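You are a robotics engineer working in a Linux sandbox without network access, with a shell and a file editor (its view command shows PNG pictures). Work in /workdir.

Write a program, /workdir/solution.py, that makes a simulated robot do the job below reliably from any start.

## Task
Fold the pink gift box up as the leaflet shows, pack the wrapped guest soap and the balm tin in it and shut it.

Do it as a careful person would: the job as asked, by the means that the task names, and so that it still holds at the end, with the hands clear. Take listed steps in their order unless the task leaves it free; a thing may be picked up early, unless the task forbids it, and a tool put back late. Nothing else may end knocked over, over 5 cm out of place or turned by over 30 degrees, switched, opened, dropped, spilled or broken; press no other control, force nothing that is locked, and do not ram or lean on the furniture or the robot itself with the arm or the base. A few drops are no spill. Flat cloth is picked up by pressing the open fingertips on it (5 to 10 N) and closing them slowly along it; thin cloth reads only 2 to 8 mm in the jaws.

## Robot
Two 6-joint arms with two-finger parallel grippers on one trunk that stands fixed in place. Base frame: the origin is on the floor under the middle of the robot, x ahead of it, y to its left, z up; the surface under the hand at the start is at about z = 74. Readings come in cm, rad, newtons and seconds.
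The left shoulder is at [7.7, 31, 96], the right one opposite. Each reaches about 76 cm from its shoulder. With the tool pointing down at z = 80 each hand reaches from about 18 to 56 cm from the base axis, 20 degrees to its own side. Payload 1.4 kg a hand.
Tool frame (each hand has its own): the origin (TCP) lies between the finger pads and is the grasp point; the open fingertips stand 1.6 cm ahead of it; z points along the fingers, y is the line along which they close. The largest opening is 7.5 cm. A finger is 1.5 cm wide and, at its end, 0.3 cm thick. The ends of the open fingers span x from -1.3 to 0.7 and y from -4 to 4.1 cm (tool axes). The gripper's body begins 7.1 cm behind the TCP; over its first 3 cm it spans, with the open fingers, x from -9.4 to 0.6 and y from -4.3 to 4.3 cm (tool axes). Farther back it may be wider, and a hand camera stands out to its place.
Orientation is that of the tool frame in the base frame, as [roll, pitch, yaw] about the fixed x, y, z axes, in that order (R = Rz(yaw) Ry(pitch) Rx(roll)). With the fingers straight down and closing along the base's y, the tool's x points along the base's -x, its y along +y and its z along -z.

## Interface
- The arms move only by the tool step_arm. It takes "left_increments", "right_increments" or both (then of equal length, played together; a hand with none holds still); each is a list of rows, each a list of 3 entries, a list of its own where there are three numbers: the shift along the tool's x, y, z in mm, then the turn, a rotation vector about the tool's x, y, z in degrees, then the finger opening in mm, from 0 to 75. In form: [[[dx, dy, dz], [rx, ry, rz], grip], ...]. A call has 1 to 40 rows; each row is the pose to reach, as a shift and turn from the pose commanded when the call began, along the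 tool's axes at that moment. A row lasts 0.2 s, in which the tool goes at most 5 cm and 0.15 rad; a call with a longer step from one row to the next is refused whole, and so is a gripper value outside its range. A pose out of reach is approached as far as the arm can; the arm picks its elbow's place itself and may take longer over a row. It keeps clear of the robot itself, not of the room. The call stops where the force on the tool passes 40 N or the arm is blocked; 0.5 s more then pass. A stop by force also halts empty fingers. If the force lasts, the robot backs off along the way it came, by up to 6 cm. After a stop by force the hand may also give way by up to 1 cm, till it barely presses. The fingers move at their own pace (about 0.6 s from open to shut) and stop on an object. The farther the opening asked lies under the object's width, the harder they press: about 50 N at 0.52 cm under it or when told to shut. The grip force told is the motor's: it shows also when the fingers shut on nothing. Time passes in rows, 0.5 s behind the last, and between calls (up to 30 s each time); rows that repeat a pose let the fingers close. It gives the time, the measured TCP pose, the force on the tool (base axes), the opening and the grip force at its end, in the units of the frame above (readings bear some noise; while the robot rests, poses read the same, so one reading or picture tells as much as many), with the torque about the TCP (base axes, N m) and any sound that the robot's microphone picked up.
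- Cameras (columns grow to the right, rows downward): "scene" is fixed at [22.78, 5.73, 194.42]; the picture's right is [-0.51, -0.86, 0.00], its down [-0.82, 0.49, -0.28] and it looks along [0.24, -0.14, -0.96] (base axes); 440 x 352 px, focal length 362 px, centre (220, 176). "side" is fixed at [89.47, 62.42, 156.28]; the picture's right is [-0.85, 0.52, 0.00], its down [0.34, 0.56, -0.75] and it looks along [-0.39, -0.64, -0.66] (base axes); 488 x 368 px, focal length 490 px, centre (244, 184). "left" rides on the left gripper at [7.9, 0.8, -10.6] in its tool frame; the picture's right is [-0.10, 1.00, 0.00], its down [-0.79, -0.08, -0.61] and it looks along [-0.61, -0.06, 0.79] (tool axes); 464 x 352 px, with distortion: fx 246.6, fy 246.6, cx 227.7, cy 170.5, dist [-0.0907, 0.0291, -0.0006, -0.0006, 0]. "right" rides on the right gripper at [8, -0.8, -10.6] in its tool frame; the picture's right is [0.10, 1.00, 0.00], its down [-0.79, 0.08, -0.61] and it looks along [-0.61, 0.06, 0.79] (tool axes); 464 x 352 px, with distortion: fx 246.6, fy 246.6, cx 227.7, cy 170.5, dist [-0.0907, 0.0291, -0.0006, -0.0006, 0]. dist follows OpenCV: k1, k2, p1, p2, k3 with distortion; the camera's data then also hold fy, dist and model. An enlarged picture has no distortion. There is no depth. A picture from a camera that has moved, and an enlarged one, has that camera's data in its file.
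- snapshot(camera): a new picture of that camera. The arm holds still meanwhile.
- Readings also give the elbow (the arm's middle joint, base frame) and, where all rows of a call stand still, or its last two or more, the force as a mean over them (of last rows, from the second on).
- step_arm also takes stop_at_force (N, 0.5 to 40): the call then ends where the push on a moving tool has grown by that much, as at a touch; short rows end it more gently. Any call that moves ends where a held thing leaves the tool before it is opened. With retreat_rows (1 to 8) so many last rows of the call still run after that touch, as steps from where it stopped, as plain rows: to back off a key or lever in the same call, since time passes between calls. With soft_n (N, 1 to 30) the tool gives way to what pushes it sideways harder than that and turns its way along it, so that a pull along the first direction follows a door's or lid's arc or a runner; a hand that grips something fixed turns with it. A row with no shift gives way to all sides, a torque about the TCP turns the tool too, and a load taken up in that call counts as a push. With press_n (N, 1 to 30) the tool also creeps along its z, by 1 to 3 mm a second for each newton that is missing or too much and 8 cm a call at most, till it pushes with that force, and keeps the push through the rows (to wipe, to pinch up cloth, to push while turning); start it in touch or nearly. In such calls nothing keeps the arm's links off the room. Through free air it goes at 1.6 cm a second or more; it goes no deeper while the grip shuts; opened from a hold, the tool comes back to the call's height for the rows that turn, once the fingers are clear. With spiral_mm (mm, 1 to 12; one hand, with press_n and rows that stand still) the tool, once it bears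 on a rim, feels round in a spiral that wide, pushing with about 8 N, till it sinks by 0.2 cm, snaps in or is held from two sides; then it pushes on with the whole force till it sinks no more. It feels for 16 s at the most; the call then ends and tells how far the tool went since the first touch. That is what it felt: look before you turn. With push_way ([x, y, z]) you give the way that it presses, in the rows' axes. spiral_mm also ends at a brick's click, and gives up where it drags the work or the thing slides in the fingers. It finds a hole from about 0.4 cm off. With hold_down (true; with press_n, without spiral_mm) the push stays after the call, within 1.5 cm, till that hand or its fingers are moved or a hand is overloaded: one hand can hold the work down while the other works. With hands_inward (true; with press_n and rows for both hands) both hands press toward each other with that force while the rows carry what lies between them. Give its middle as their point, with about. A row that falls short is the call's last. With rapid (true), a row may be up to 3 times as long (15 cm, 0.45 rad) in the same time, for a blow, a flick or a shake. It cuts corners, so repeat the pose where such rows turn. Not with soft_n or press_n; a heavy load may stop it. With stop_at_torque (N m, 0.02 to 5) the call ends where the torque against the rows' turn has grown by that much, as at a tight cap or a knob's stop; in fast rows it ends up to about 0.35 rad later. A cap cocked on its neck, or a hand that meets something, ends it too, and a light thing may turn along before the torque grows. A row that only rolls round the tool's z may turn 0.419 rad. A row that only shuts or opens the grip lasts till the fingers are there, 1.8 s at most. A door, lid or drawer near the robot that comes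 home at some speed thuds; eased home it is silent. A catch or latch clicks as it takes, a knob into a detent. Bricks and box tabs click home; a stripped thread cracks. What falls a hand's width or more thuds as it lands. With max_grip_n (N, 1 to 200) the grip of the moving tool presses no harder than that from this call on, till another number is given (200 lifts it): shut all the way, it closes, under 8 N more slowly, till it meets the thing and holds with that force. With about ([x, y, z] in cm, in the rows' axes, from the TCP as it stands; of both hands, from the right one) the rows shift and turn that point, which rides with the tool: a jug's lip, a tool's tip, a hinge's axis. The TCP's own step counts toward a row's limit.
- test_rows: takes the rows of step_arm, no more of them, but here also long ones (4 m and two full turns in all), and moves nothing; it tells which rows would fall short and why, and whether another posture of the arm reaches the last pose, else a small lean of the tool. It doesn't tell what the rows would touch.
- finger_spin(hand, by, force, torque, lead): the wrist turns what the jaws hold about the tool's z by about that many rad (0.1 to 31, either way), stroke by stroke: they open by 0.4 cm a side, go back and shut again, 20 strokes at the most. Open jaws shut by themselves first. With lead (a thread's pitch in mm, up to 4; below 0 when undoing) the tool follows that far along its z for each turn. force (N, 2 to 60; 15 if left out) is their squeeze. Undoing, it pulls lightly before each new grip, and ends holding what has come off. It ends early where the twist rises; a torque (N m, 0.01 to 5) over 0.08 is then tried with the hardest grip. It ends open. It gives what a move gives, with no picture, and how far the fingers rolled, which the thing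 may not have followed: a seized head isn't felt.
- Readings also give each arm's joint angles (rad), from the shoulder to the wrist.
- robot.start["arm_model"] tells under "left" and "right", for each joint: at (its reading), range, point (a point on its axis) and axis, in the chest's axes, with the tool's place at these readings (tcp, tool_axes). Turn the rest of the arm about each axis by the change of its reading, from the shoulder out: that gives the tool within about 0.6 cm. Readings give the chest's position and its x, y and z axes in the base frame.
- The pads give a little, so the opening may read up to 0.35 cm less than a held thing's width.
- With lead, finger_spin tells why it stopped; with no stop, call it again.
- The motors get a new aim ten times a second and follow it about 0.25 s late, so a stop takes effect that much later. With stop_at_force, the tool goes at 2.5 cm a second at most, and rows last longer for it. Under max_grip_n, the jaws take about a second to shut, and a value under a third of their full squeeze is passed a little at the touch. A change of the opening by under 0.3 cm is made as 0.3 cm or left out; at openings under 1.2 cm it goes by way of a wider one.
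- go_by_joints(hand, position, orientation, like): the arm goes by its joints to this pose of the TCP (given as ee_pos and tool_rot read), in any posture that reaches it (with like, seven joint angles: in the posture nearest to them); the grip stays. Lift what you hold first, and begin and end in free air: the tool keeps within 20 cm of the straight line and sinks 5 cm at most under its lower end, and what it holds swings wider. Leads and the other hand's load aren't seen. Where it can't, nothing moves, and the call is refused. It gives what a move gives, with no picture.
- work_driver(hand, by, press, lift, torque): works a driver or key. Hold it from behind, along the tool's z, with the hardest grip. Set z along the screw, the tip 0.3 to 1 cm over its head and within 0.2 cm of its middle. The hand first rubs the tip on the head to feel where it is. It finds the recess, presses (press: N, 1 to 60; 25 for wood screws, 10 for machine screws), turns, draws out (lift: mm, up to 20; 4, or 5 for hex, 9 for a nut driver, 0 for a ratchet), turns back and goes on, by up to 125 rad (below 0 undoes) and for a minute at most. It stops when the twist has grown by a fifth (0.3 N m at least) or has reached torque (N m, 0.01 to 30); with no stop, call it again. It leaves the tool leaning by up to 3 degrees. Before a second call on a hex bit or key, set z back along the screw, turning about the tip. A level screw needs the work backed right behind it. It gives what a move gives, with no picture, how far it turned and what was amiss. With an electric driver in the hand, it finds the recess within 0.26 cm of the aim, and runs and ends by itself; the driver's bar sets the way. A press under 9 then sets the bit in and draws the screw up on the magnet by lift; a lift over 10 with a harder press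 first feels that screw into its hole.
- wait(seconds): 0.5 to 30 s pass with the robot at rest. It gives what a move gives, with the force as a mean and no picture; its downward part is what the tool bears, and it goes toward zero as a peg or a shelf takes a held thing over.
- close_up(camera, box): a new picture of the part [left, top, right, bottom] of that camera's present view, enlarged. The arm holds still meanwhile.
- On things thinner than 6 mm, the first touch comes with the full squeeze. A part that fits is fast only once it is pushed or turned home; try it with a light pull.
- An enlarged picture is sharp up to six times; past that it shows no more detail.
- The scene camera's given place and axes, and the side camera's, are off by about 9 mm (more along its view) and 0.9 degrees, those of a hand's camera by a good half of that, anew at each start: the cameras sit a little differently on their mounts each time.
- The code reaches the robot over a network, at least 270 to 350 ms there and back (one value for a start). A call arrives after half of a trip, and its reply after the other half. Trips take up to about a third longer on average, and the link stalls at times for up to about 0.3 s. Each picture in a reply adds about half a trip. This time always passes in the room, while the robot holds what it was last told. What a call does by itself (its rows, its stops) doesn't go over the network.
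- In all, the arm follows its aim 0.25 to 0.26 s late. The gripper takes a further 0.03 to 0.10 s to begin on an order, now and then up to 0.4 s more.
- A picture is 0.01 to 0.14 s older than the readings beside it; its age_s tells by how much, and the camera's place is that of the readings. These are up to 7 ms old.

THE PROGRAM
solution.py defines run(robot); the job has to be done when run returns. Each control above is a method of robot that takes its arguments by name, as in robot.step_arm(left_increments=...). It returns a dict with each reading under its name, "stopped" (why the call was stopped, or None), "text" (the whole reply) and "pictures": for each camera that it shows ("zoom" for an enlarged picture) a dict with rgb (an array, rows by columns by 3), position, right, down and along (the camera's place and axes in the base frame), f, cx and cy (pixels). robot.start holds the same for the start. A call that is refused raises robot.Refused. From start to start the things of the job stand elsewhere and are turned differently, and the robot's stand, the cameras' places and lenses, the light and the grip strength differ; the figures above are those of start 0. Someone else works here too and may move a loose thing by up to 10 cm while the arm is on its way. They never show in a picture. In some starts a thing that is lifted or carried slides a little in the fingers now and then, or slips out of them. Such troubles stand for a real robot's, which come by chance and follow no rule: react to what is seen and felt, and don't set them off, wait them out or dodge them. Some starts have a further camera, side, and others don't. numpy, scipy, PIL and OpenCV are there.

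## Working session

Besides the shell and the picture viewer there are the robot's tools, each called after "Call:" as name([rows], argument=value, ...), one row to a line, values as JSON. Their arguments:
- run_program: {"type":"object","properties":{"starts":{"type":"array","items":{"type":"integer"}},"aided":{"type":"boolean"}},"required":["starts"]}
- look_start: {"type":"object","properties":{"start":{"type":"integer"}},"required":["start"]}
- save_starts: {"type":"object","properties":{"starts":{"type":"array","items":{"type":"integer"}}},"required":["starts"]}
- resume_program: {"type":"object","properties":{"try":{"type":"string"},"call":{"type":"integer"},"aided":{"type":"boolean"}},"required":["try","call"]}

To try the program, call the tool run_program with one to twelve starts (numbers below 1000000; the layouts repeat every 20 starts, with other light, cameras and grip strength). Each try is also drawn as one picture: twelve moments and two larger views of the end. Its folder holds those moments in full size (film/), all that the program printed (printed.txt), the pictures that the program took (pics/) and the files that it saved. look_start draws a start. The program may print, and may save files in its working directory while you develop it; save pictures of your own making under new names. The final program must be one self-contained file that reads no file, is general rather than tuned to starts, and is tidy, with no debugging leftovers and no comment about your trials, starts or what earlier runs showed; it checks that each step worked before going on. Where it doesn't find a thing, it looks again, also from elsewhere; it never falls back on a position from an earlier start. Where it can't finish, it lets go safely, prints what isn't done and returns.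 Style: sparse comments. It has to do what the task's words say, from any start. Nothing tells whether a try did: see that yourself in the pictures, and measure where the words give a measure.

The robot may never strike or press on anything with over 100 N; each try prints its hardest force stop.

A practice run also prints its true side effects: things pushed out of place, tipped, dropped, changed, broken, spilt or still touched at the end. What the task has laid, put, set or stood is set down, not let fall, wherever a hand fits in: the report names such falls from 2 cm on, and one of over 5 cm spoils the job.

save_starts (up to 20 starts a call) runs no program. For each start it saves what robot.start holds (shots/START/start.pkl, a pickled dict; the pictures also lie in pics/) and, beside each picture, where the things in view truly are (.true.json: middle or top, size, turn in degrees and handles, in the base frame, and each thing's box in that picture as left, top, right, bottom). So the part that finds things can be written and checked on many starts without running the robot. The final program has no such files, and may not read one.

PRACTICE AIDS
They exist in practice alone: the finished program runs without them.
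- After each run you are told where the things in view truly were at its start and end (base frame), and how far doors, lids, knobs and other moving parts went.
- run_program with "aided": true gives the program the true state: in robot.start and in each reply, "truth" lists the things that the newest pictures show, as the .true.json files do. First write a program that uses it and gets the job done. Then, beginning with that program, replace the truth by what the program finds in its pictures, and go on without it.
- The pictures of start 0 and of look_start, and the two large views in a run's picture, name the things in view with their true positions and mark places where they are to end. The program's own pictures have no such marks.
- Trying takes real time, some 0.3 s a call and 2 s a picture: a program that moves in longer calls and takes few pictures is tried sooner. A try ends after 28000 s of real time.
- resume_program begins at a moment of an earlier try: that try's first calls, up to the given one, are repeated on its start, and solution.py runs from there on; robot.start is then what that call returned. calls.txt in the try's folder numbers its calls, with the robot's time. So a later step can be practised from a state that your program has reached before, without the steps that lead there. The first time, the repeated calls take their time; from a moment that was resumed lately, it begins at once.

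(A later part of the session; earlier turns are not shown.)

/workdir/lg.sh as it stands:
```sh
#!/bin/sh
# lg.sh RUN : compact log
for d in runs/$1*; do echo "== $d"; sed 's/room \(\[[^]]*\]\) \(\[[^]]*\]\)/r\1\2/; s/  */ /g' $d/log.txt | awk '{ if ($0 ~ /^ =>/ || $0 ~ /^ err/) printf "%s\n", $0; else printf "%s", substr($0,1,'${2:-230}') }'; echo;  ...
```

Call:
run_program(starts=[1,3,5,12,13,17], aided=true)

```text
start 1: the program ran to its end; ended at 1868 s after 925 calls; force stops 0; side effects: none; picture: runs/082_start1/film.png
truly, at the start (base frame, cm): pink gift box middle [36.3, -14.6, 74.1], turned -77.0 degrees; wrapped guest soap middle [44.2, 16.7, 75.4], turned 73.0 degrees; pink gift box inside top [36.7, -14.5, 74.3], turned -77.0 degrees; balm tin middle [47.0, 25.7, 75.3], turned 73.0 degrees; pink gift box front wall middle [27.5, -16.6, 74.1], turned to 0.0 degrees (shut 90.0, open 0.0); pink gift box left front ear middle [25.0, -5.9, 74.1], turned to -0.0 degrees (shut 90.0, open 0.0); pink gift box left outer wall middle [33.4, -2.6, 74.1], turned to -0.0 degrees (shut 90.0, open 0.0); pink gift box left wall top middle [32.6, 1.0, 74.1], turned to 0.0 degrees (shut 90.0, open 0.0); pink gift box back wall middle [45.1, -12.5, 74.1], turned to -0.0 degrees (shut 90.0, open 0.0); pink gift box right front ear middle [30.1, -27.3, 74.1], turned to -0.0 degrees (shut 90.0, open 0.0); pink gift box left back ear middle [42.4, -1.8, 74.1], turned to 0.0 degrees (shut 90.0, open 0.0); pink gift box right outer wall middle [39.1, -26.5, 74.1], turned to -0.0 degrees (shut 90.0, open 0.0); pink gift box left inner wall middle [31.7, 4.6, 74.1], turned to 0.0 degrees (shut 90.0, open 0.0); pink gift box right back ear middle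 [47.5, -23.2, 74.1], turned to 0.0 degrees (shut 90.0, open 0.0); pink gift box right wall top middle [40.0, -30.1, 74.1], turned to 0.0 degrees (shut 90.0, open 0.0); pink gift box lid middle [53.7, -10.4, 74.1], turned to -0.0 degrees (shut 90.0, open 0.0)
truly, at the end (base frame, cm): pink gift box middle [39.6, -16.8, 74.1], turned -111.0 degrees; wrapped guest soap middle [40.8, -13.8, 75.3], turned -19.0 degrees; pink gift box inside top [40.0, -17.0, 74.3], turned -111.0 degrees; balm tin middle [38.1, -20.5, 75.2], turned 0.0 degrees; pink gift box right wall top middle [36.6, -24.8, 80.9], turned to 91.9 degrees (shut 90.0, open 0.0); pink gift box right outer wall middle [36.4, -25.1, 77.6], turned to 89.6 degrees (shut 90.0, open 0.0); pink gift box right back ear middle [39.4, -25.9, 77.4], turned to 89.5 degrees (shut 90.0, open 0.0); pink gift box right lid wing middle [37.0, -24.1, 78.2], turned to 89.9 degrees (shut 90.0, open 0.0); pink gift box right inner wall middle [36.7, -24.4, 77.6], turned to 87.4 degrees (shut 90.0, open 0.0); pink gift box right front ear middle [33.6, -23.6, 77.4], turned to 89.5 degrees (shut 90.0, open 0.0); pink gift box lid middle [39.6, -16.8, 80.7], turned to 91.4 degrees (shut 90.0, open 0.0); pink gift box back wall middle [44.8, -18.8, 77.6], turned to 91.0 degrees (shut 90.0, open 0.0); bamboo tray middle [45.5, 20.7, 74.6], turned 73.0 degrees; pink gift box tuck flap middle [34.6, -14.9, 77.4], turned to 88.2 degrees (shut 90.0, open 0.0); pink gift box front wall middle [34.3, -14.8, 77.5], turned to 89.3 degrees (shut 90.0, open 0.0); pink gift box left wall top middle [42.7, -8.9, 81.0], turned to 89.6 degrees (shut 90.0, open 0.0)
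truly, parts that move: pink gift box front wall turns from 90 (shut) to 0 (open) degrees: 0 at the start, 0 to 146 on the way, 89.3 at the end; pink gift box left front ear turns from 90 (shut) to 0 (open) degrees: -0 at the start, -21.8 to 166.8 on the way, 89.5 at the end; pink gift box left outer wall turns from 90 (shut) to 0 (open) degrees: -0 at the start, -1.6 to 95 on the way, 89.6 at the end; pink gift box left wall top turns from 90 (shut) to 0 (open) degrees: 0 at the start, -0.1 to 99.5 on the way, 89.6 at the end; pink gift box back wall turns from 90 (shut) to 0 (open) degrees: -0 at the start, -0 to 151.1 on the way, 91 at the end; pink gift box right front ear turns from 90 (shut) to 0 (open) degrees: -0 at the start, -21.8 to 166 on the way, 89.5 at the end; pink gift box left back ear turns from 90 (shut) to 0 (open) degrees: 0 at the start, -39.8 to 172 on the way, 89.5 at the end; pink gift box right outer wall turns from 90 (shut) to 0 (open) degrees: -0 at the start, -0 to 90.4 on the way, 89.6 at the end
Trying again, as the box has moved
DONE None t=1868 n=925 cpu=118 {('fold_ear', 'front earL'): 2, ('fold_ear', 'back earR'): 2, ('crease_tuck', 'tuck'): 2}

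start 3: the program ran to its end; ended at 2148 s after 1019 calls; force stops 1, the hardest at 40 N; side effects: none; picture: runs/082_start3/film.png
truly, at the start (base frame, cm): pink gift box middle [39.4, -16.0, 74.1], turned -78.0 degrees; wrapped guest soap middle [48.6, 22.3, 75.4], turned -36.0 degrees; pink gift box inside top [39.7, -16.0, 74.3], turned -78.0 degrees; balm tin middle [56.3, 16.8, 75.3], turned -36.0 degrees; pink gift box front wall middle [30.5, -17.9, 74.1], turned to 0.0 degrees (shut 90.0, open 0.0); pink gift box left front ear middle [28.3, -7.2, 74.1], turned to -0.0 degrees (shut 90.0, open 0.0); pink gift box left outer wall middle [36.8, -4.1, 74.1], turned to -0.0 degrees (shut 90.0, open 0.0); pink gift box left wall top middle [36.0, -0.4, 74.1], turned to 0.0 degrees (shut 90.0, open 0.0); pink gift box right front ear middle [33.0, -28.7, 74.1], turned to -0.0 degrees (shut 90.0, open 0.0); pink gift box left inner wall middle [35.2, 3.2, 74.1], turned to 0.0 degrees (shut 90.0, open 0.0); pink gift box back wall middle [48.2, -14.1, 74.1], turned to -0.0 degrees (shut 90.0, open 0.0); pink gift box right outer wall middle [42.0, -28.0, 74.1], turned to -0.0 degrees (shut 90.0, open 0.0); pink gift box left back ear middle [45.7, -3.4, 74.1], turned to 0.0 degrees (shut 90.0, open 0.0); pink gift box right wall top middle [42.7, -31.7, 74.1], turned to 0.0 degrees (shut 90.0, open 0.0); pink gift box right back ear middle [50.4, -24.9, 74.1], turned to 0.0 degrees (shut 90.0, open 0.0); pink gift box right inner wall middle [43.5, -35.2, 74.1], turned to 0.0 degrees (shut 90.0, open 0.0)
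truly, at the end (base frame, cm): pink gift box middle [39.4, -14.0, 74.1], turned -89.0 degrees; wrapped guest soap middle [40.0, -10.5, 75.3], turned -91.0 degrees; pink gift box inside top [39.8, -14.0, 74.3], turned -89.0 degrees; balm tin middle [39.8, -17.5, 75.2], turned -99.0 degrees; pink gift box right wall top middle [39.6, -22.5, 81.0], turned to 88.7 degrees (shut 90.0, open 0.0); pink gift box right front ear middle [36.5, -22.6, 77.4], turned to 89.5 degrees (shut 90.0, open 0.0); pink gift box right outer wall middle [39.6, -22.8, 77.6], turned to 89.6 degrees (shut 90.0, open 0.0); pink gift box right inner wall middle [39.6, -22.1, 77.6], turned to 90.7 degrees (shut 90.0, open 0.0); pink gift box right lid wing middle [39.8, -21.7, 78.2], turned to 89.1 degrees (shut 90.0, open 0.0); pink gift box right back ear middle [42.7, -22.4, 77.4], turned to 89.5 degrees (shut 90.0, open 0.0); pink gift box lid middle [39.5, -14.0, 80.7], turned to 91.5 degrees (shut 90.0, open 0.0); pink gift box front wall middle [33.7, -14.1, 77.5], turned to 89.4 degrees (shut 90.0, open 0.0); pink gift box tuck flap middle [34.0, -14.1, 77.4], turned to 88.1 degrees (shut 90.0, open 0.0); pink gift box back wall middle [45.0, -13.8, 77.6], turned to 90.9 degrees (shut 90.0, open 0.0); bamboo tray middle [52.1, 19.9, 74.6], turned -36.0 degrees
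truly, parts that move: pink gift box front wall turns from 90 (shut) to 0 (open) degrees: 0 at the start, 0 to 143.7 on the way, 89.4 at the end; pink gift box left front ear turns from 90 (shut) to 0 (open) degrees: -0 at the start, -16.2 to 164.6 on the way, 89.5 at the end; pink gift box left outer wall turns from 90 (shut) to 0 (open) degrees: -0 at the start, -0.1 to 95.1 on the way, 89.6 at the end; pink gift box left wall top turns from 90 (shut) to 0 (open) degrees: 0 at the start, -12.9 to 99 on the way, 90.9 at the end; pink gift box right front ear turns from 90 (shut) to 0 (open) degrees: -0 at the start, -16.2 to 168.4 on the way, 89.5 at the end; pink gift box left inner wall turns from 90 (shut) to 0 (open) degrees: 0 at the start, -14 to 109.1 on the way, 88.5 at the end; pink gift box back wall turns from 90 (shut) to 0 (open) degrees: -0 at the start, -0 to 151.4 on the way, 90.9 at the end; pink gift box right outer wall turns from 90 (shut) to 0 (open) degrees: -0 at the start, -0.6 to 90.4 on the way, 89.6 at the end
Trying again, as the box has moved
DONE None t=2148 n=1019 cpu=124 {('fold_ear', 'front earL'): 2, ('fold_ear', 'back earR'): 2, ('roll_side', 'innerR'): 2, ('fold_wing', 'wingL'): 2}

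start 5: the program ran to its end; ended at 1338 s after 651 calls; force stops 0; side effects: none; picture: runs/082_start5/film.png
truly, at the start (base frame, cm): pink gift box middle [32.2, -15.2, 74.1], turned -122.0 degrees; wrapped guest soap middle [35.4, 25.9, 75.4], turned -94.0 degrees; pink gift box inside top [32.5, -15.4, 74.3], turned -122.0 degrees; balm tin middle [34.7, 16.5, 75.3], turned -94.0 degrees; pink gift box back wall middle [39.8, -20.1, 74.1], turned to -0.0 degrees (shut 90.0, open 0.0); pink gift box right back ear middle [33.8, -29.3, 74.1], turned to 0.0 degrees (shut 90.0, open 0.0); pink gift box right outer wall middle [25.6, -25.5, 74.1], turned to -0.0 degrees (shut 90.0, open 0.0); pink gift box front wall middle [24.5, -10.4, 74.1], turned to 0.0 degrees (shut 90.0, open 0.0); pink gift box left back ear middle [45.6, -10.7, 74.1], turned to 0.0 degrees (shut 90.0, open 0.0); pink gift box left outer wall middle [38.7, -4.9, 74.1], turned to -0.0 degrees (shut 90.0, open 0.0); pink gift box lid middle [47.3, -24.8, 74.1], turned to -0.0 degrees (shut 90.0, open 0.0); pink gift box right wall top middle [23.6, -28.7, 74.1], turned to 0.0 degrees (shut 90.0, open 0.0); pink gift box right front ear middle [18.7, -19.7, 74.1], turned to -0.0 degrees (shut 90.0, open 0.0); pink gift box right lid wing middle [41.8, -33.5, 74.1], turned to 0.0 degrees (shut 90.0, open 0.0); pink gift box left wall top middle [40.7, -1.7, 74.1], turned to 0.0 degrees (shut 90.0, open 0.0); pink gift box left front ear middle [30.5, -1.1, 74.1], turned to -0.0 degrees (shut 90.0, open 0.0)
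truly, at the end (base frame, cm): pink gift box middle [37.9, -22.5, 74.1], turned -94.0 degrees; wrapped guest soap middle [35.4, 25.9, 75.4], turned -94.0 degrees; pink gift box inside top [38.3, -22.5, 74.3], turned -94.0 degrees; balm tin middle [34.7, 16.5, 75.3], turned -94.0 degrees; pink gift box right lid wing middle [42.8, -33.0, 86.4], turned to 0.1 degrees (shut 90.0, open 0.0); pink gift box tuck flap middle [42.8, -22.8, 94.9], turned to 0.8 degrees (shut 90.0, open 0.0); pink gift box right front ear middle [34.0, -30.9, 77.6], turned to 87.1 degrees (shut 90.0, open 0.0); pink gift box lid middle [43.5, -22.8, 86.4], turned to 6.6 degrees (shut 90.0, open 0.0); pink gift box left lid wing middle [43.7, -12.6, 86.4], turned to 9.4 degrees (shut 90.0, open 0.0); pink gift box left inner wall middle [38.5, -12.5, 81.3], turned to 72.4 degrees (shut 90.0, open 0.0); pink gift box right back ear middle [40.7, -31.2, 77.5], turned to 89.8 degrees (shut 90.0, open 0.0); pink gift box front wall middle [32.0, -22.1, 77.5], turned to 86.2 degrees (shut 90.0, open 0.0); pink gift box right wall top middle [36.9, -38.4, 74.2], turned to 0.0 degrees (shut 90.0, open 0.0); pink gift box left wall top middle [38.7, -9.4, 79.8], turned to 36.4 degrees (shut 90.0, open 0.0); pink gift box right inner wall middle [36.7, -42.1, 74.3], turned to -0.0 degrees (shut 90.0, open 0.0); pink gift box right outer wall middle [37.1, -34.7, 74.2], turned to 0.6 degrees (shut 90.0, open 0.0)
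truly, parts that move: pink gift box back wall turns from 90 (shut) to 0 (open) degrees: -0 at the start, -0 to 151.3 on the way, 87.5 at the end; pink gift box right back ear turns from 90 (shut) to 0 (open) degrees: 0 at the start, -41.5 to 172 on the way, 89.8 at the end; pink gift box right outer wall turns from 90 (shut) to 0 (open) degrees: -0 at the start, -0 to 2.4 on the way, 0.6 at the end; pink gift box front wall turns from 90 (shut) to 0 (open) degrees: 0 at the start, 0 to 146 on the way, 86.2 at the end; pink gift box left back ear turns from 90 (shut) to 0 (open) degrees: 0 at the start, -41.5 to 172 on the way, 89.1 at the end; pink gift box left outer wall turns from 90 (shut) to 0 (open) degrees: -0 at the start, -4 to 94.3 on the way, 54.8 at the end; pink gift box lid turns from 90 (shut) to 0 (open) degrees: -0 at the start, -0 to 18.3 on the way, 6.6 at the end; pink gift box right wall top turns from 90 (shut) to 0 (open) degrees: 0 at the start, 0 to 0.2 on the way, 0 at the end
Trying again, as the box has moved
FAILED roll side (innerL) did not work roll_side innerL t=1336 n=651 cpu=103 {('fold_ear', 'front earL'): 2, ('fold_ear', 'back earR'): 2, ('roll_side', 'innerL'): 4}

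start 12: the program ran to its end; ended at 144 s after 70 calls; force stops 0; side effects: none; picture: runs/082_start12/film.png
truly, at the start (base frame, cm): pink gift box middle [24.0, -5.3, 74.1], turned -121.0 degrees; wrapped guest soap middle [25.5, 30.8, 75.4], turned 6.0 degrees; pink gift box inside top [24.4, -5.5, 74.3], turned -121.0 degrees; balm tin middle [34.9, 31.8, 75.3], turned 6.0 degrees; pink gift box left outer wall middle [30.3, 5.2, 74.1], turned to -0.0 degrees (shut 90.0, open 0.0); pink gift box back wall middle [31.8, -10.0, 74.1], turned to -0.0 degrees (shut 90.0, open 0.0); pink gift box left back ear middle [37.3, -0.5, 74.1], turned to 0.0 degrees (shut 90.0, open 0.0); pink gift box front wall middle [16.3, -0.6, 74.1], turned to 0.0 degrees (shut 90.0, open 0.0); pink gift box left wall top middle [32.3, 8.4, 74.1], turned to 0.0 degrees (shut 90.0, open 0.0); pink gift box left front ear middle [22.1, 8.7, 74.1], turned to -0.0 degrees (shut 90.0, open 0.0); pink gift box left inner wall middle [34.2, 11.6, 74.1], turned to 0.0 degrees (shut 90.0, open 0.0); pink gift box right outer wall middle [17.7, -15.8, 74.1], turned to -0.0 degrees (shut 90.0, open 0.0); bamboo tray middle [29.7, 31.3, 74.6], turned 6.0 degrees; pink gift box right back ear middle [26.0, -19.3, 74.1], turned to 0.0 degrees (shut 90.0, open 0.0); pink gift box lid middle [39.4, -14.5, 74.1], turned to -0.0 degrees (shut 90.0, open 0.0); pink gift box left lid wing middle [44.6, -5.8, 74.1], turned to 0.0 degrees (shut 90.0, open 0.0)
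truly, at the end (base frame, cm): pink gift box middle [33.9, -8.7, 74.2], turned -169.0 degrees; wrapped guest soap middle [25.5, 30.8, 75.4], turned 6.0 degrees; pink gift box inside top [34.0, -9.1, 74.3], turned -169.0 degrees; balm tin middle [34.9, 31.8, 75.3], turned 6.0 degrees; pink gift box lid middle [37.4, -26.3, 74.2], turned to 0.0 degrees (shut 90.0, open 0.0); pink gift box back wall middle [35.7, -17.6, 74.2], turned to -0.0 degrees (shut 90.0, open 0.0); pink gift box left lid wing middle [47.4, -24.3, 74.2], turned to 0.2 degrees (shut 90.0, open 0.0); pink gift box tuck flap middle [39.1, -34.6, 74.2], turned to 0.2 degrees (shut 90.0, open 0.0); pink gift box left back ear middle [46.5, -15.3, 74.2], turned to 0.1 degrees (shut 90.0, open 0.0); pink gift box right lid wing middle [27.4, -28.3, 74.2], turned to 0.1 degrees (shut 90.0, open 0.0); pink gift box right back ear middle [24.9, -19.6, 74.2], turned to 0.1 degrees (shut 90.0, open 0.0); pink gift box left outer wall middle [45.9, -6.3, 74.2], turned to -0.0 degrees (shut 90.0, open 0.0); pink gift box right front ear middle [21.4, -2.1, 74.2], turned to 0.0 degrees (shut 90.0, open 0.0); pink gift box left wall top middle [49.6, -5.6, 74.2], turned to 0.2 degrees (shut 90.0, open 0.0); pink gift box right outer wall middle [21.9, -11.1, 74.2], turned to -0.0 degrees (shut 90.0, open 0.0); pink gift box left inner wall middle [53.2, -4.9, 74.2], turned to -0.0 degrees (shut 90.0, open 0.0)
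truly, parts that move: pink gift box left outer wall turns from 90 (shut) to 0 (open) degrees: -0 at the start, -0 to -0 on the way, -0 at the end; pink gift box back wall turns from 90 (shut) to 0 (open) degrees: -0 at the start, -0 to -0 on the way, -0 at the end; pink gift box left back ear turns from 90 (shut) to 0 (open) degrees: 0 at the start, 0 to 0.1 on the way, 0.1 at the end; pink gift box front wall turns from 90 (shut) to 0 (open) degrees: 0 at the start, 0 to 0.1 on the way, -0 at the end; pink gift box left wall top turns from 90 (shut) to 0 (open) degrees: 0 at the start, 0 to 0.2 on the way, 0.2 at the end; pink gift box left front ear turns from 90 (shut) to 0 (open) degrees: -0 at the start, -0 to 0.1 on the way, -0 at the end; pink gift box left inner wall turns from 90 (shut) to 0 (open) degrees: 0 at the start, 0 to 0 on the way, -0 at the end; pink gift box right outer wall turns from 90 (shut) to 0 (open) degrees: -0 at the start, -0 to -0 on the way, -0 at the end
Trying again, as the left arm could not get where it was sent
FAILED the left arm could not get where it was sent raise_wall back t=144 n=70 cpu=15 {}

start 13: the program ran to its end; ended at 613 s after 250 calls; force stops 1, the hardest at 42 N; side effects: gift box is still touched; picture: runs/082_start13/film.png
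truly, at the start (base frame, cm): pink gift box middle [33.6, -28.9, 74.1], turned -63.0 degrees; wrapped guest soap middle [36.8, 8.2, 75.4], turned -23.0 degrees; pink gift box inside top [34.0, -28.7, 74.3], turned -63.0 degrees; balm tin middle [45.5, 4.5, 75.3], turned -23.0 degrees; pink gift box front wall middle [25.6, -32.9, 74.1], turned to 0.0 degrees (shut 90.0, open 0.0); pink gift box left front ear middle [20.7, -23.0, 74.1], turned to -0.0 degrees (shut 90.0, open 0.0); pink gift box left outer wall middle [28.1, -17.9, 74.1], turned to -0.0 degrees (shut 90.0, open 0.0); pink gift box left wall top middle [26.5, -14.6, 74.1], turned to -0.0 degrees (shut 90.0, open 0.0); pink gift box back wall middle [41.7, -24.8, 74.1], turned to -0.0 degrees (shut 90.0, open 0.0); pink gift box right front ear middle [30.6, -42.7, 74.1], turned to -0.0 degrees (shut 90.0, open 0.0); pink gift box left back ear middle [36.7, -15.0, 74.1], turned to 0.0 degrees (shut 90.0, open 0.0); pink gift box right outer wall middle [39.1, -39.8, 74.1], turned to -0.0 degrees (shut 90.0, open 0.0); pink gift box left inner wall middle [24.8, -11.3, 74.1], turned to 0.0 degrees (shut 90.0, open 0.0); pink gift box right back ear middle [46.5, -34.7, 74.1], turned to 0.0 degrees (shut 90.0, open 0.0); pink gift box right wall top middle [40.8, -43.2, 74.1], turned to 0.0 degrees (shut 90.0, open 0.0); pink gift box lid middle [49.7, -20.8, 74.1], turned to -0.0 degrees (shut 90.0, open 0.0)
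truly, at the end (base frame, cm): pink gift box middle [38.8, -19.0, 74.1], turned -162.0 degrees; wrapped guest soap middle [36.8, 8.2, 75.4], turned -23.0 degrees; pink gift box inside top [38.9, -19.4, 74.3], turned -162.0 degrees; balm tin middle [45.5, 4.5, 75.3], turned -23.0 degrees; pink gift box front wall middle [36.0, -10.4, 74.2], turned to 0.9 degrees (shut 90.0, open 0.0); pink gift box right front ear middle [25.6, -13.8, 74.2], turned to 0.3 degrees (shut 90.0, open 0.0); pink gift box right outer wall middle [27.1, -22.7, 74.2], turned to 0.3 degrees (shut 90.0, open 0.0); pink gift box back wall middle [40.6, -25.0, 77.5], turned to 79.3 degrees (shut 90.0, open 0.0); pink gift box right back ear middle [30.4, -28.8, 77.2], turned to -14.5 degrees (shut 90.0, open 0.0); pink gift box right wall top middle [23.5, -23.8, 74.2], turned to -0.0 degrees (shut 90.0, open 0.0); pink gift box left front ear middle [46.6, -7.2, 74.2], turned to 0.6 degrees (shut 90.0, open 0.0); pink gift box lid middle [41.1, -26.6, 86.2], turned to 0.0 degrees (shut 90.0, open 0.0); pink gift box left outer wall middle [50.4, -15.3, 74.2], turned to 0.6 degrees (shut 90.0, open 0.0); pink gift box right lid wing middle [31.4, -29.6, 86.2], turned to 0.1 degrees (shut 90.0, open 0.0); pink gift box right inner wall middle [20.0, -24.9, 74.2], turned to 0.0 degrees (shut 90.0, open 0.0); pink gift box left back ear middle [51.2, -22.3, 77.2], turned to -14.5 degrees (shut 90.0, open 0.0)
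truly, parts that move: pink gift box front wall turns from 90 (shut) to 0 (open) degrees: 0 at the start, 0 to 1 on the way, 0.9 at the end; pink gift box left front ear turns from 90 (shut) to 0 (open) degrees: -0 at the start, -0 to 0.6 on the way, 0.6 at the end; pink gift box left outer wall turns from 90 (shut) to 0 (open) degrees: -0 at the start, -0.1 to 0.6 on the way, 0.6 at the end; pink gift box left wall top turns from 90 (shut) to 0 (open) degrees: -0 at the start, -0.1 to 0.2 on the way, -0.1 at the end; pink gift box back wall turns from 90 (shut) to 0 (open) degrees: -0 at the start, -0 to 149.7 on the way, 79.3 at the end; pink gift box right front ear turns from 90 (shut) to 0 (open) degrees: -0 at the start, -0 to 0.3 on the way, 0.3 at the end; pink gift box left back ear turns from 90 (shut) to 0 (open) degrees: 0 at the start, -34.1 to 0.2 on the way, -14.5 at the end; pink gift box right outer wall turns from 90 (shut) to 0 (open) degrees: -0 at the start, -0 to 0.4 on the way, 0.3 at the end
Trying again, as a move was cut short
Trying again, as a move was cut short
FAILED the right arm could not get where it was sent raise_wall front t=613 n=250 cpu=88 {('raise_wall', 'front'): 2}

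start 17: the program ran to its end; ended at 482 s after 218 calls; force stops 0; side effects: none; picture: runs/082_start17/film.png
truly, at the start (base frame, cm): pink gift box middle [27.7, -22.4, 74.1], turned -54.0 degrees; wrapped guest soap middle [33.1, 11.9, 75.4], turned 133.0 degrees; pink gift box inside top [28.0, -22.1, 74.3], turned -54.0 degrees; balm tin middle [26.7, 18.8, 75.3], turned 133.0 degrees; bamboo tray middle [30.2, 15.0, 74.6], turned 133.0 degrees; pink gift box left lid wing middle [36.2, -3.6, 74.1], turned to 0.0 degrees (shut 90.0, open 0.0); pink gift box left back ear middle [28.5, -8.2, 74.1], turned to 0.0 degrees (shut 90.0, open 0.0); pink gift box right outer wall middle [34.9, -32.3, 74.1], turned to -0.0 degrees (shut 90.0, open 0.0); pink gift box front wall middle [20.4, -27.7, 74.1], turned to 0.0 degrees (shut 90.0, open 0.0); pink gift box right front ear middle [27.0, -36.5, 74.1], turned to -0.0 degrees (shut 90.0, open 0.0); pink gift box back wall middle [35.0, -17.1, 74.1], turned to -0.0 degrees (shut 90.0, open 0.0); pink gift box right wall top middle [37.1, -35.3, 74.1], turned to 0.0 degrees (shut 90.0, open 0.0); pink gift box right back ear middle [41.4, -26.0, 74.1], turned to 0.0 degrees (shut 90.0, open 0.0); pink gift box left inner wall middle [16.2, -6.5, 74.1], turned to 0.0 degrees (shut 90.0, open 0.0); pink gift box left wall top middle [18.3, -9.5, 74.1], turned to 0.0 degrees (shut 90.0, open 0.0); pink gift box right inner wall middle [39.3, -38.3, 74.1], turned to 0.0 degrees (shut 90.0, open 0.0)
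truly, at the end (base frame, cm): pink gift box middle [36.8, -17.8, 74.1], turned -177.0 degrees; wrapped guest soap middle [33.1, 11.9, 75.4], turned 133.0 degrees; pink gift box inside top [36.8, -18.2, 74.3], turned -177.0 degrees; balm tin middle [26.7, 18.8, 75.3], turned 133.0 degrees; pink gift box left lid wing middle [47.4, -25.3, 86.2], turned to 0.2 degrees (shut 90.0, open 0.0); pink gift box left inner wall middle [56.4, -16.9, 74.2], turned to 0.1 degrees (shut 90.0, open 0.0); pink gift box left wall top middle [52.8, -17.1, 74.2], turned to -0.1 degrees (shut 90.0, open 0.0); pink gift box left back ear middle [48.1, -24.1, 77.2], turned to -12.3 degrees (shut 90.0, open 0.0); pink gift box left outer wall middle [49.0, -17.2, 74.2], turned to 0.0 degrees (shut 90.0, open 0.0); pink gift box left front ear middle [47.4, -8.4, 74.2], turned to 0.2 degrees (shut 90.0, open 0.0); pink gift box lid middle [37.2, -25.8, 86.2], turned to -0.0 degrees (shut 90.0, open 0.0); pink gift box tuck flap middle [37.2, -27.4, 94.6], turned to 1.3 degrees (shut 90.0, open 0.0); pink gift box back wall middle [37.1, -24.1, 77.5], turned to 79.0 degrees (shut 90.0, open 0.0); gift box leaflet middle [70.8, -33.4, 87.3], turned -100.0 degrees; small red t-shirt middle [64.6, 0.4, 75.1], its own corners (two of the hem, then the upper outer ends) [[75.5, 3.1, 75.2], [75.5, -4.3, 74.8], [67.6, -6.2, 74.9], [67.4, 6.9, 75.1]], the middle of its top edge [75.8, 0.9, 74.8], 27% lying open; pink gift box front wall middle [36.4, -8.8, 74.2], turned to 0.0 degrees (shut 90.0, open 0.0)
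truly, parts that move: pink gift box left lid wing turns from 90 (shut) to 0 (open) degrees: 0 at the start, 0 to 0.2 on the way, 0.2 at the end; pink gift box left back ear turns from 90 (shut) to 0 (open) degrees: 0 at the start, -30.1 to 0.2 on the way, -12.3 at the end; pink gift box right outer wall turns from 90 (shut) to 0 (open) degrees: -0 at the start, -0 to 0.1 on the way, 0 at the end; pink gift box front wall turns from 90 (shut) to 0 (open) degrees: 0 at the start, -0.1 to 0.3 on the way, 0 at the end; pink gift box right front ear turns from 90 (shut) to 0 (open) degrees: -0 at the start, -0 to 0.1 on the way, 0 at the end; pink gift box back wall turns from 90 (shut) to 0 (open) degrees: -0 at the start, -0.1 to 148.4 on the way, 79 at the end; pink gift box right wall top turns from 90 (shut) to 0 (open) degrees: 0 at the start, -0.1 to 0 on the way, -0 at the end; pink gift box right back ear turns from 90 (shut) to 0 (open) degrees: 0 at the start, -30.1 to 0.1 on the way, -12.4 at the end
Trying again, as the left arm could not get where it was sent
FAILED the left arm could not get where it was sent raise_wall front t=482 n=218 cpu=53 {}
```

```bash
cd /workdir; ./lg.sh 082_start5 330 | cut -c1-420; ./lg.sh 082_start12 500; ./lg.sh 082_start13 600; ./lg.sh 082_start17 500
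```

```text
== runs/082_start5
cal misfit 0.95 x=32.7 y=-14.8 yaw=-32.0 gauge [0.36 0.13 0. 0. 0. 0.01]# raise_wall back drag [ 41. -15. -100.]  => x=36.8 y=-20.3 yaw=-56.9 [n58 t108]
drag [ 41. -15. -100.]  => x=38.9 y=-15.9 yaw=-81.6 [n74 t140]
drag [ 41. -15. -100.]  => x=39.6 y=-14.9 yaw=-92.6 [n89 t172]
r[1. 2. 2. 0.5][1. 3.2 1.6 1.7] -0 -0 -0 -0 0 0 0 -0 -0 -0 -0 -0 -0 0 1 2 5 18 34 55 76 98 72 44 44  => back=43 lid=6 [n131 t260]
# crease_wall back r[1.3 2.8 2. 1.1][1.3 5.3 1.9 0.7] 43 62 77 90 103 116 126 138 143 147 150 151 138 118 97 90 90  => back=90 beL=-18 beR=-18 y=-14.2 [n168 t337]
# raise_wall front drag [ 39. -13. -50.]  => back=82 x=40.0 y=-13.6 yaw=-63.8 [n182 t389]
r[ 1.5 1.3 2. -0. ][0.4 0.3 0.2 0.1] 0 0 0 0 1 1 1 1 1 1 1 1 1 2 2 6 19 36 41 49 71 93 66 46 46  => front=46 back=80 x=40.3 yaw=-65.9 [n224 t466]
# crease_wall front r[1.6 2.3 1. 1.2][1.9 1.4 0. 0.4] 46 58 76 92 102 113 127 137 142 145 146 141 118 86 86 86  => front=86 feL=-7 feR=-7 x=41.1 y=-16.1 yaw=-68.0 [n258 t538]
# fold_ear front earL carry [ 38. -21. 0.]  => x=38.2 y=-20.8 yaw=-0.9 [n275 t575]
r[2.8 1.2 2. 0.7][1.3 5.5 2. 1.6] -7 1 12 12 11 9 6 2 2 2 2 2 2  => feL=2 x=40.1 yaw=-13.3 [n304 t639]
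# fold_ear front earL r[2.4 2.6 2. 1. ][1.4 3.8 1.8 1.2] 12 34 56 74 99 124 145 169 149 125 109 89  => front=73 feL=88 [n333 t696]
# fold_ear back earL carry [ 38. -21. 0.]  => front=86 x=39.2 y=-20.9 yaw=0.5 [n349 t734]
r[1.1 2.9 2. 0.7][1.4 1.3 1.2 1.3] -3 21 34 53 74 98 117 137 160 172 148 125 108 92  => back=73 beL=91 [n382 t794]
# fold_ear front earR r[1.7 1.5 2. 1.4][0.7 3.3 1. 0.6] -7 1 20 49 82 108 125 149 169 145 126 110 88  => front=76 feR=88 [n411 t856]
# fold_ear back earR r[0.6 3.9 2. 0.3][0.7 3.3 1.3 0.8] MOVED beR=-14 x=38.9 y=-20.6 yaw=-1.2  !! back off  => beR=-13 x=38.8 y=-20.4 yaw=-1.5 [n430 t901]
# fold_ear back earR r[1.3 3.6 2. 0.6][0.8 4.1 1.4 0.7] -7 13 42 50 78 102 122 139 156 172 152 130 117 99  => back=66 beR=90 [n462 t965]
# raise_side outerL r[1.8 3.8 1.3 0.6][2.4 1.6 1.4 1.2] 0 0 0 -0 0 2 2 1 1 1 0 0 0 1 2 3 5 13 37 59 80 94 75 46 46  => oL=46 [n503 t1043]
# roll_side innerL r[ 0.4 1.2 2. -0.2][1.4 3.4 1.4 1.1] 46/1/1 46/1/1 46/1/1 46/1/1 46/1/1 46/1/1 46/1/1 46/1/1 68/-0/-1 79/-12/-14 81/-1/-1 91/0/0 91/10/3 91/22/3 91/27/4 91/30/5 91/29/4 91/28/4  => front=86 back=80 wL=3 oL=49 tL=16 y=-26.3 yaw=11.0 [n549 t1130]
# roll_side innerL carry [ 38. -21. 0.]  => y=-21.6 yaw=-1.0 [n566 t1167]
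r[1. 1. 2. 0.8][0.9 3.5 0.9 0.9] 49/16/1 49/16/1 49/16/1 49/16/1 49/16/1 49/16/1 49/16/1 50/16/1 72/-3/-8 90/16/7 90/47/11 90/70/13 90/68/32 90/62/61 90/59/80 90/54/97 90/51/105 90/51/113  => beL=88 wL=8 oL=55 tL=36 iL=72 yaw=-2.5 [n610 t1254]
# roll_side innerL r[0.9 1.2 2. 0.8][1. 3.4 0.9 1. ] 51/36/72 51/36/72 50/36/72 50/36/73 50/36/73 50/36/72 50/36/72 52/38/76 84/33/72 90/42/83 87/48/96 88/51/103 89/55/109 90/57/116  => back=88 lid=7 [n651 t1336]
# roll_side innerL 
== runs/082_start12
cal misfit 0.79 x=24.1 y=-5.1 yaw=-31.3 gauge [ 0.12 0.25 -0. 0. 0. -0. ]# raise_wall back drag [ 35. -6. -88.]  => x=34.8 y=-17.7 yaw=-58.7 [n53 t107]
drag [ 35. -6. -88.] [62]>> left hand OOR: row 13 (row 13: the arm would meet the robot's body; short by 2.1 cm and 0.122 rad) [63]>> left hand OOR: row 1 (row 1: the arm would meet the robot's body; short by 2.4 cm and 0.122 rad) [64]>> left hand OOR: row 1 (row 1: the arm would meet the robot's body; short by 2.4 cm and 0.122 rad)  !! back off [68]>> left hand OOR: row 1 (row 1: the arm would meet the robot's body; short by 2.4 cm and 0.122 rad) [69]>> left hand OOR: row 1 (row 1: the arm would meet the robot's body; short by 2.3 cm and 0.122 rad) [70]>> left hand OOR: row 1 (row 1: the arm would meet the robot's body; short by 2.5 cm and 0.122 rad) 
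== runs/082_start13
cal misfit 0.93 x=32.5 y=-29.1 yaw=25.8 gauge [-0.61 0.31 0. 0. 0. -0.02]# raise_wall back drag [ 35. -18. -88.]  => x=35.0 y=-27.4 yaw=0.5 [n57 t118]
drag [ 35. -18. -88.]  => x=35.3 y=-24.5 yaw=-32.6 [n71 t151]
drag [ 35. -18. -88.]  => x=36.4 y=-25.6 yaw=-49.1 [n87 t189]
drag [ 35. -18. -88.]  => x=35.1 y=-19.3 yaw=-75.9 [n103 t226]
drag [ 35. -18. -88.]  => y=-18.5 yaw=-83.2 [n119 t272]
r[0.2 2.5 2. 0.5][1.1 3.8 1.2 1.9] -0 -0 -0 -0 0 0 -0 -0 -0 -0 -0 -0 -0 0 1 1 5 18 37 58 80 102 76 46 45  => back=45 [n160 t354]
# crease_wall back r[1.4 1.9 2. 0.7][ 0.1 1.3 0.4 -0.3] 47 62 78 90 103 116 128 137 142 146 150 149 136 106 87 87 87  => back=87 beL=-15 beR=-15 y=-16.6 [n195 t439]
# raise_wall front drag [ 37. -19. -74.] [205]>> left hand OOR: row 12 (row 12: the arm would meet the other arm; short by 0.3 cm and 0.0 rad) [205]>> the left forearm leant on something, up to 9 N  !! back off [206]>> the right upper arm leant on something, up to 10 N [207]>> left hand OOR: row 7 (row 7: the arm would meet the other arm; short by 1.9 cm and 0.0 rad) [208]>> right hand OOR: row 6 (row 6: the arm would meet the other arm; short by 1.8 cm and 0.0 rad)  => back=80 x=35.7 y=-17.7 yaw=-72.1 [n215 t503]
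# raise_wall front drag [ 37. -19. -74.]  => x=36.8 y=-18.9 [n229 t562]
r[ 0.7 1.9 0.9 -0. ][ 0.2 0.5 -0.2 0. ] 0 0 0 [243]>> right hand OOR: row 2 (row 2: the arm would meet the robot's body; short by 0.6 cm and 0.035 rad) 0  !! back off [246]>> right hand OOR: row 1 (row 1: the arm would meet the robot's body; short by 0.4 cm and 0.017 rad) [248]>> right hand OOR: row 1 (row 1: the arm would meet the robot's body; short by 3.5 cm and 0.0 rad) [249]>> right hand OOR: row 1 (row 1: the arm would meet the robot's body; short by 3.2 cm and 0.0 rad) [250]>> right hand OOR: row 2 (row 2: the arm would meet the robot's body; short by 1.0 cm and 0.0 rad) [250]>> stopped in row 2 (right hand): the force on the tool passed its limit at 42 N (the readings are from after the 
== runs/082_start17
cal misfit 1.08 x=25.7 y=-22.4 yaw=36.3 gauge [-2.11 -0.18 0. 0. 0. 0. ]# raise_wall back drag [ 37. -12. -100.]  => x=27.8 y=-26.1 yaw=4.9 [n56 t106]
drag [ 37. -12. -100.]  => y=-27.1 yaw=-18.9 [n73 t148]
drag [ 37. -12. -100.]  => x=28.7 y=-25.8 yaw=-43.2 [n88 t186]
drag [ 37. -12. -100.]  => x=31.4 y=-24.8 yaw=-51.8 [n103 t221]
drag [ 37. -12. -100.]  => x=33.6 y=-13.5 yaw=-85.2 [n119 t266]
r[1.2 1.6 2. 0.5][1.5 2.6 1.4 1.3] 0 0 0 -0 0 0 0 -0 -0 -0 -0 -0 -0 0 0 1 6 19 37 58 79 100 74 44 44  => back=44 [n162 t347]
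# crease_wall back r[1.3 1.6 2. 0.7][1.4 3.3 1.5 0.4] 44 60 75 87 100 114 126 136 141 145 148 148 135 108 88 86 86  => back=86 beL=-12 beR=-12 y=-12.0 yaw=-88.2 [n200 t426]
# raise_wall front drag [ 35. -19. -86.] [210]>> left hand OOR: row 15 (row 15: the arm would meet the robot's body; short by 2.1 cm and 0.105 rad) [211]>> left hand OOR: row 1 (row 1: the arm would meet the robot's body; short by 2.2 cm and 0.122 rad) [212]>> left hand OOR: row 1 (row 1: the arm would meet the robot's body; short by 2.3 cm and 0.122 rad)  !! back off [216]>> left hand OOR: row 1 (row 1: the arm would meet the robot's body; short by 2.1 cm and 0.122 rad) [217]>> left hand OOR: row 1 (row 1: the arm would meet the robot's body; short by 2.2 cm and 0.122 rad) [218]>> left hand OOR: row 1 (row 1: the arm would meet the robot's body; short by 2.3 cm and 0.122 rad) 
```

```bash
cd /workdir && cat runs/082_start1/log.txt | sed 's/room \(\[[^]]*\]\) \(\[[^]]*\]\)/r\1\2/; s/  */ /g' | grep -A1 -E 'MOVED|front earL|back earR|crease_tuck|tuck_in|lower|>>' | grep -v '^--' | cut -c1-260; echo; cat runs/082_start3/log.txt | sed 's/room \(\[[^]]*\]\) \(\[[^]]*\]\)/r\1\2/; s/  */ /g' | grep -A1 -E 'MOVED|front earL|back earR|roll_side|wingL|>>' | grep -v '^--' | cut -c1-260
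```

```text
# fold_ear front earL carry [ 38. -21. 0.] 
 => back=78 x=38.8 y=-20.6 yaw=-0.4 [n296 t608]
# fold_ear front earL r[2.1 3.3 2. 1.3][2.3 4.3 2. 1.3] 11 29 49 70 102 126 148 167 147 123 107 87 
 => front=75 feL=87 [n353 t716]
# fold_ear back earR r[0.4 3.7 2. 0.5][0.7 3.2 1.8 1. ] MOVED back=76 x=38.3 y=-19.7 
 !! back off 
# fold_ear back earR r[0.8 2. 2. 1. ][0.9 2. 1.3 0.7] -0 21 48 50 80 105 120 138 154 172 149 130 116 99 
 => back=65 beR=90 [n480 t980]
r[0.7 0.9 2. 0.6][2. 2.7 1.1 1.2] 46/1/1 46/1/1 46/1/1 46/1/1 46/1/1 46/1/1 46/1/1 46/1/1 68/-0/-1 90/6/5 90/44/12 90/82/10 90/99/10 90/99/20 90/100/36 90/99/50 90/98/64 90/78/90 [571]>> heard: click, click 
 => front=88 back=88 feL=90 beL=90 oL=90 tL=80 iL=99 x=36.9 [n579 t1170]
# roll_side innerR r[1.7 0.6 2. 0.6][1.2 2.7 1.4 0.7] 45/6/1 70/6/1 90/12/6 90/36/12 90/67/12 90/92/10 90/100/19 90/100/38 90/100/51 90/97/63 90/83/83 [661]>> heard: click, click 
 => feR=90 oR=90 tR=80 iR=99 [n670 t1345]
# lower_lid lid r[1.1 1.9 2. 0.8][1.2 4.9 2. 1.4] 4/1 14/3 28/4 43/4 58/4 72/4 84/4 68/3 49/2 46/2 
 => back=91 lid=46 [n814 t1659]
# crease_tuck tuck r[1.4 2.1 2. 0.9][0.8 4.2 1.2 3.7] 45/2 60/2 74/2 85/3 90/14 88/14 86/12 82/11 67/10 59/10 54/9 53/9 53/9 53/9 
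 => lid=53 tuck=9 x=42.2 y=-16.4 yaw=-14.0 [n844 t1718]
# crease_tuck tuck r[1.7 1.3 2. 0.8][0.7 5.6 1.1 4.2] 53/9 63/9 77/12 87/12 89/21 88/34 88/51 81/75 70/86 59/92 49/101 47/86 48/58 48/52 
 => lid=48 tuck=52 [n874 t1774]
# tuck_in tuck r[2. 3.3 2. 2.1][0.7 5.6 1.3 3.9] 48/52 56/60 57/79 58/98 56/115 57/118 66/111 72/102 71/99 71/100 71/103 71/103 71/105 71/102 
 => front=88 lid=70 tuck=101 x=40.0 yaw=-20.6 [n907 t1828]

# fold_ear front earL carry [ 38. -21. 0.] 
 => x=38.2 y=-20.4 yaw=0.2 [n330 t733]
# fold_ear front earL r[2.4 3.1 2. 1.3][1.9 4.1 1.3 1.2] 10 33 50 71 98 122 145 165 143 123 104 86 
 => front=74 feL=86 [n386 t842]
# fold_ear back earR r[0.5 3.9 2. 0.6][0.7 2.9 1.7 0.9] MOVED y=-19.6 
 !! back off [477]>> stopped in row 7 (right hand): the force on the tool passed its limit at 40 N (the readings are from after the 
 => back=76 beR=-16 x=38.4 y=-19.2 [n482 t1051]
# fold_ear back earR r[1. 2.1 2. 0.9][1. 2.2 0.9 1. ] -5 12 39 48 73 98 117 135 150 170 145 126 112 94 
 => back=65 beR=88 y=-18.7 [n512 t1110]
# roll_side innerL r[0.4 1.1 2. 0.3][1.3 3.4 1.1 1.1] 46/1/1 46/1/1 46/1/1 45/1/1 45/1/1 45/1/1 45/1/1 45/1/1 67/0/-1 79/-13/-14 90/37/12 90/74/9 90/95/11 90/98/19 90/99/34 90/99/50 90/98/62 [583]>> stopped in row 2 (left hand): the held thing left the tool 90
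 => front=88 back=86 feL=90 oL=90 tL=79 iL=100 x=38.6 [n599 t1273]
# lock_side topL [605]>> heard: click, click 
 => back=88 [n614 t1302]
# roll_side innerR r[1.1 1.2 2. 0.8][1.1 3.2 1.2 0.5] 36/4/-1 47/4/-1 65/4/-1 74/1/-3 73/9/4 73/24/15 68/22/38 65/17/54 60/26/55 56/31/55 51/35/55 
 => front=91 lid=-18 tuck=-1 wR=-1 oR=58 tR=18 iR=17 x=39.7 y=-43.8 yaw=10.9 [n702 t1471]
# roll_side innerR carry [ 38. -21. 0.] 
 => oR=28 tR=16 iR=14 x=38.0 y=-21.0 yaw=0.1 [n720 t1520]
r[1.5 1.6 2. 0.8][1. 3.1 0.9 2.6] 29/16/14 58/20/19 90/22/22 90/40/42 90/58/46 90/75/47 90/90/48 89/98/50 90/99/62 90/82/86 [741]>> heard: click, click 
 => front=89 feR=90 oR=90 tR=82 iR=98 [n751 t1583]
# fold_wing wingL r[1.6 2.9 2. 0.9][1.6 2.2 2. 1.8] 5 20 19 21 24 26 35 29 24 32 34 33 31 
 => back=91 lid=-3 wL=16 x=32.6 y=-6.8 yaw=21.2 [n852 t1810]
# fold_wing wingL r[1.6 1.2 2. 1.3][2.2 1.9 2. 1. ] 16 24 40 68 106 120 135 147 160 141 122 110 95 
 => back=89 lid=-8 wL=84 [n881 t1864]
```

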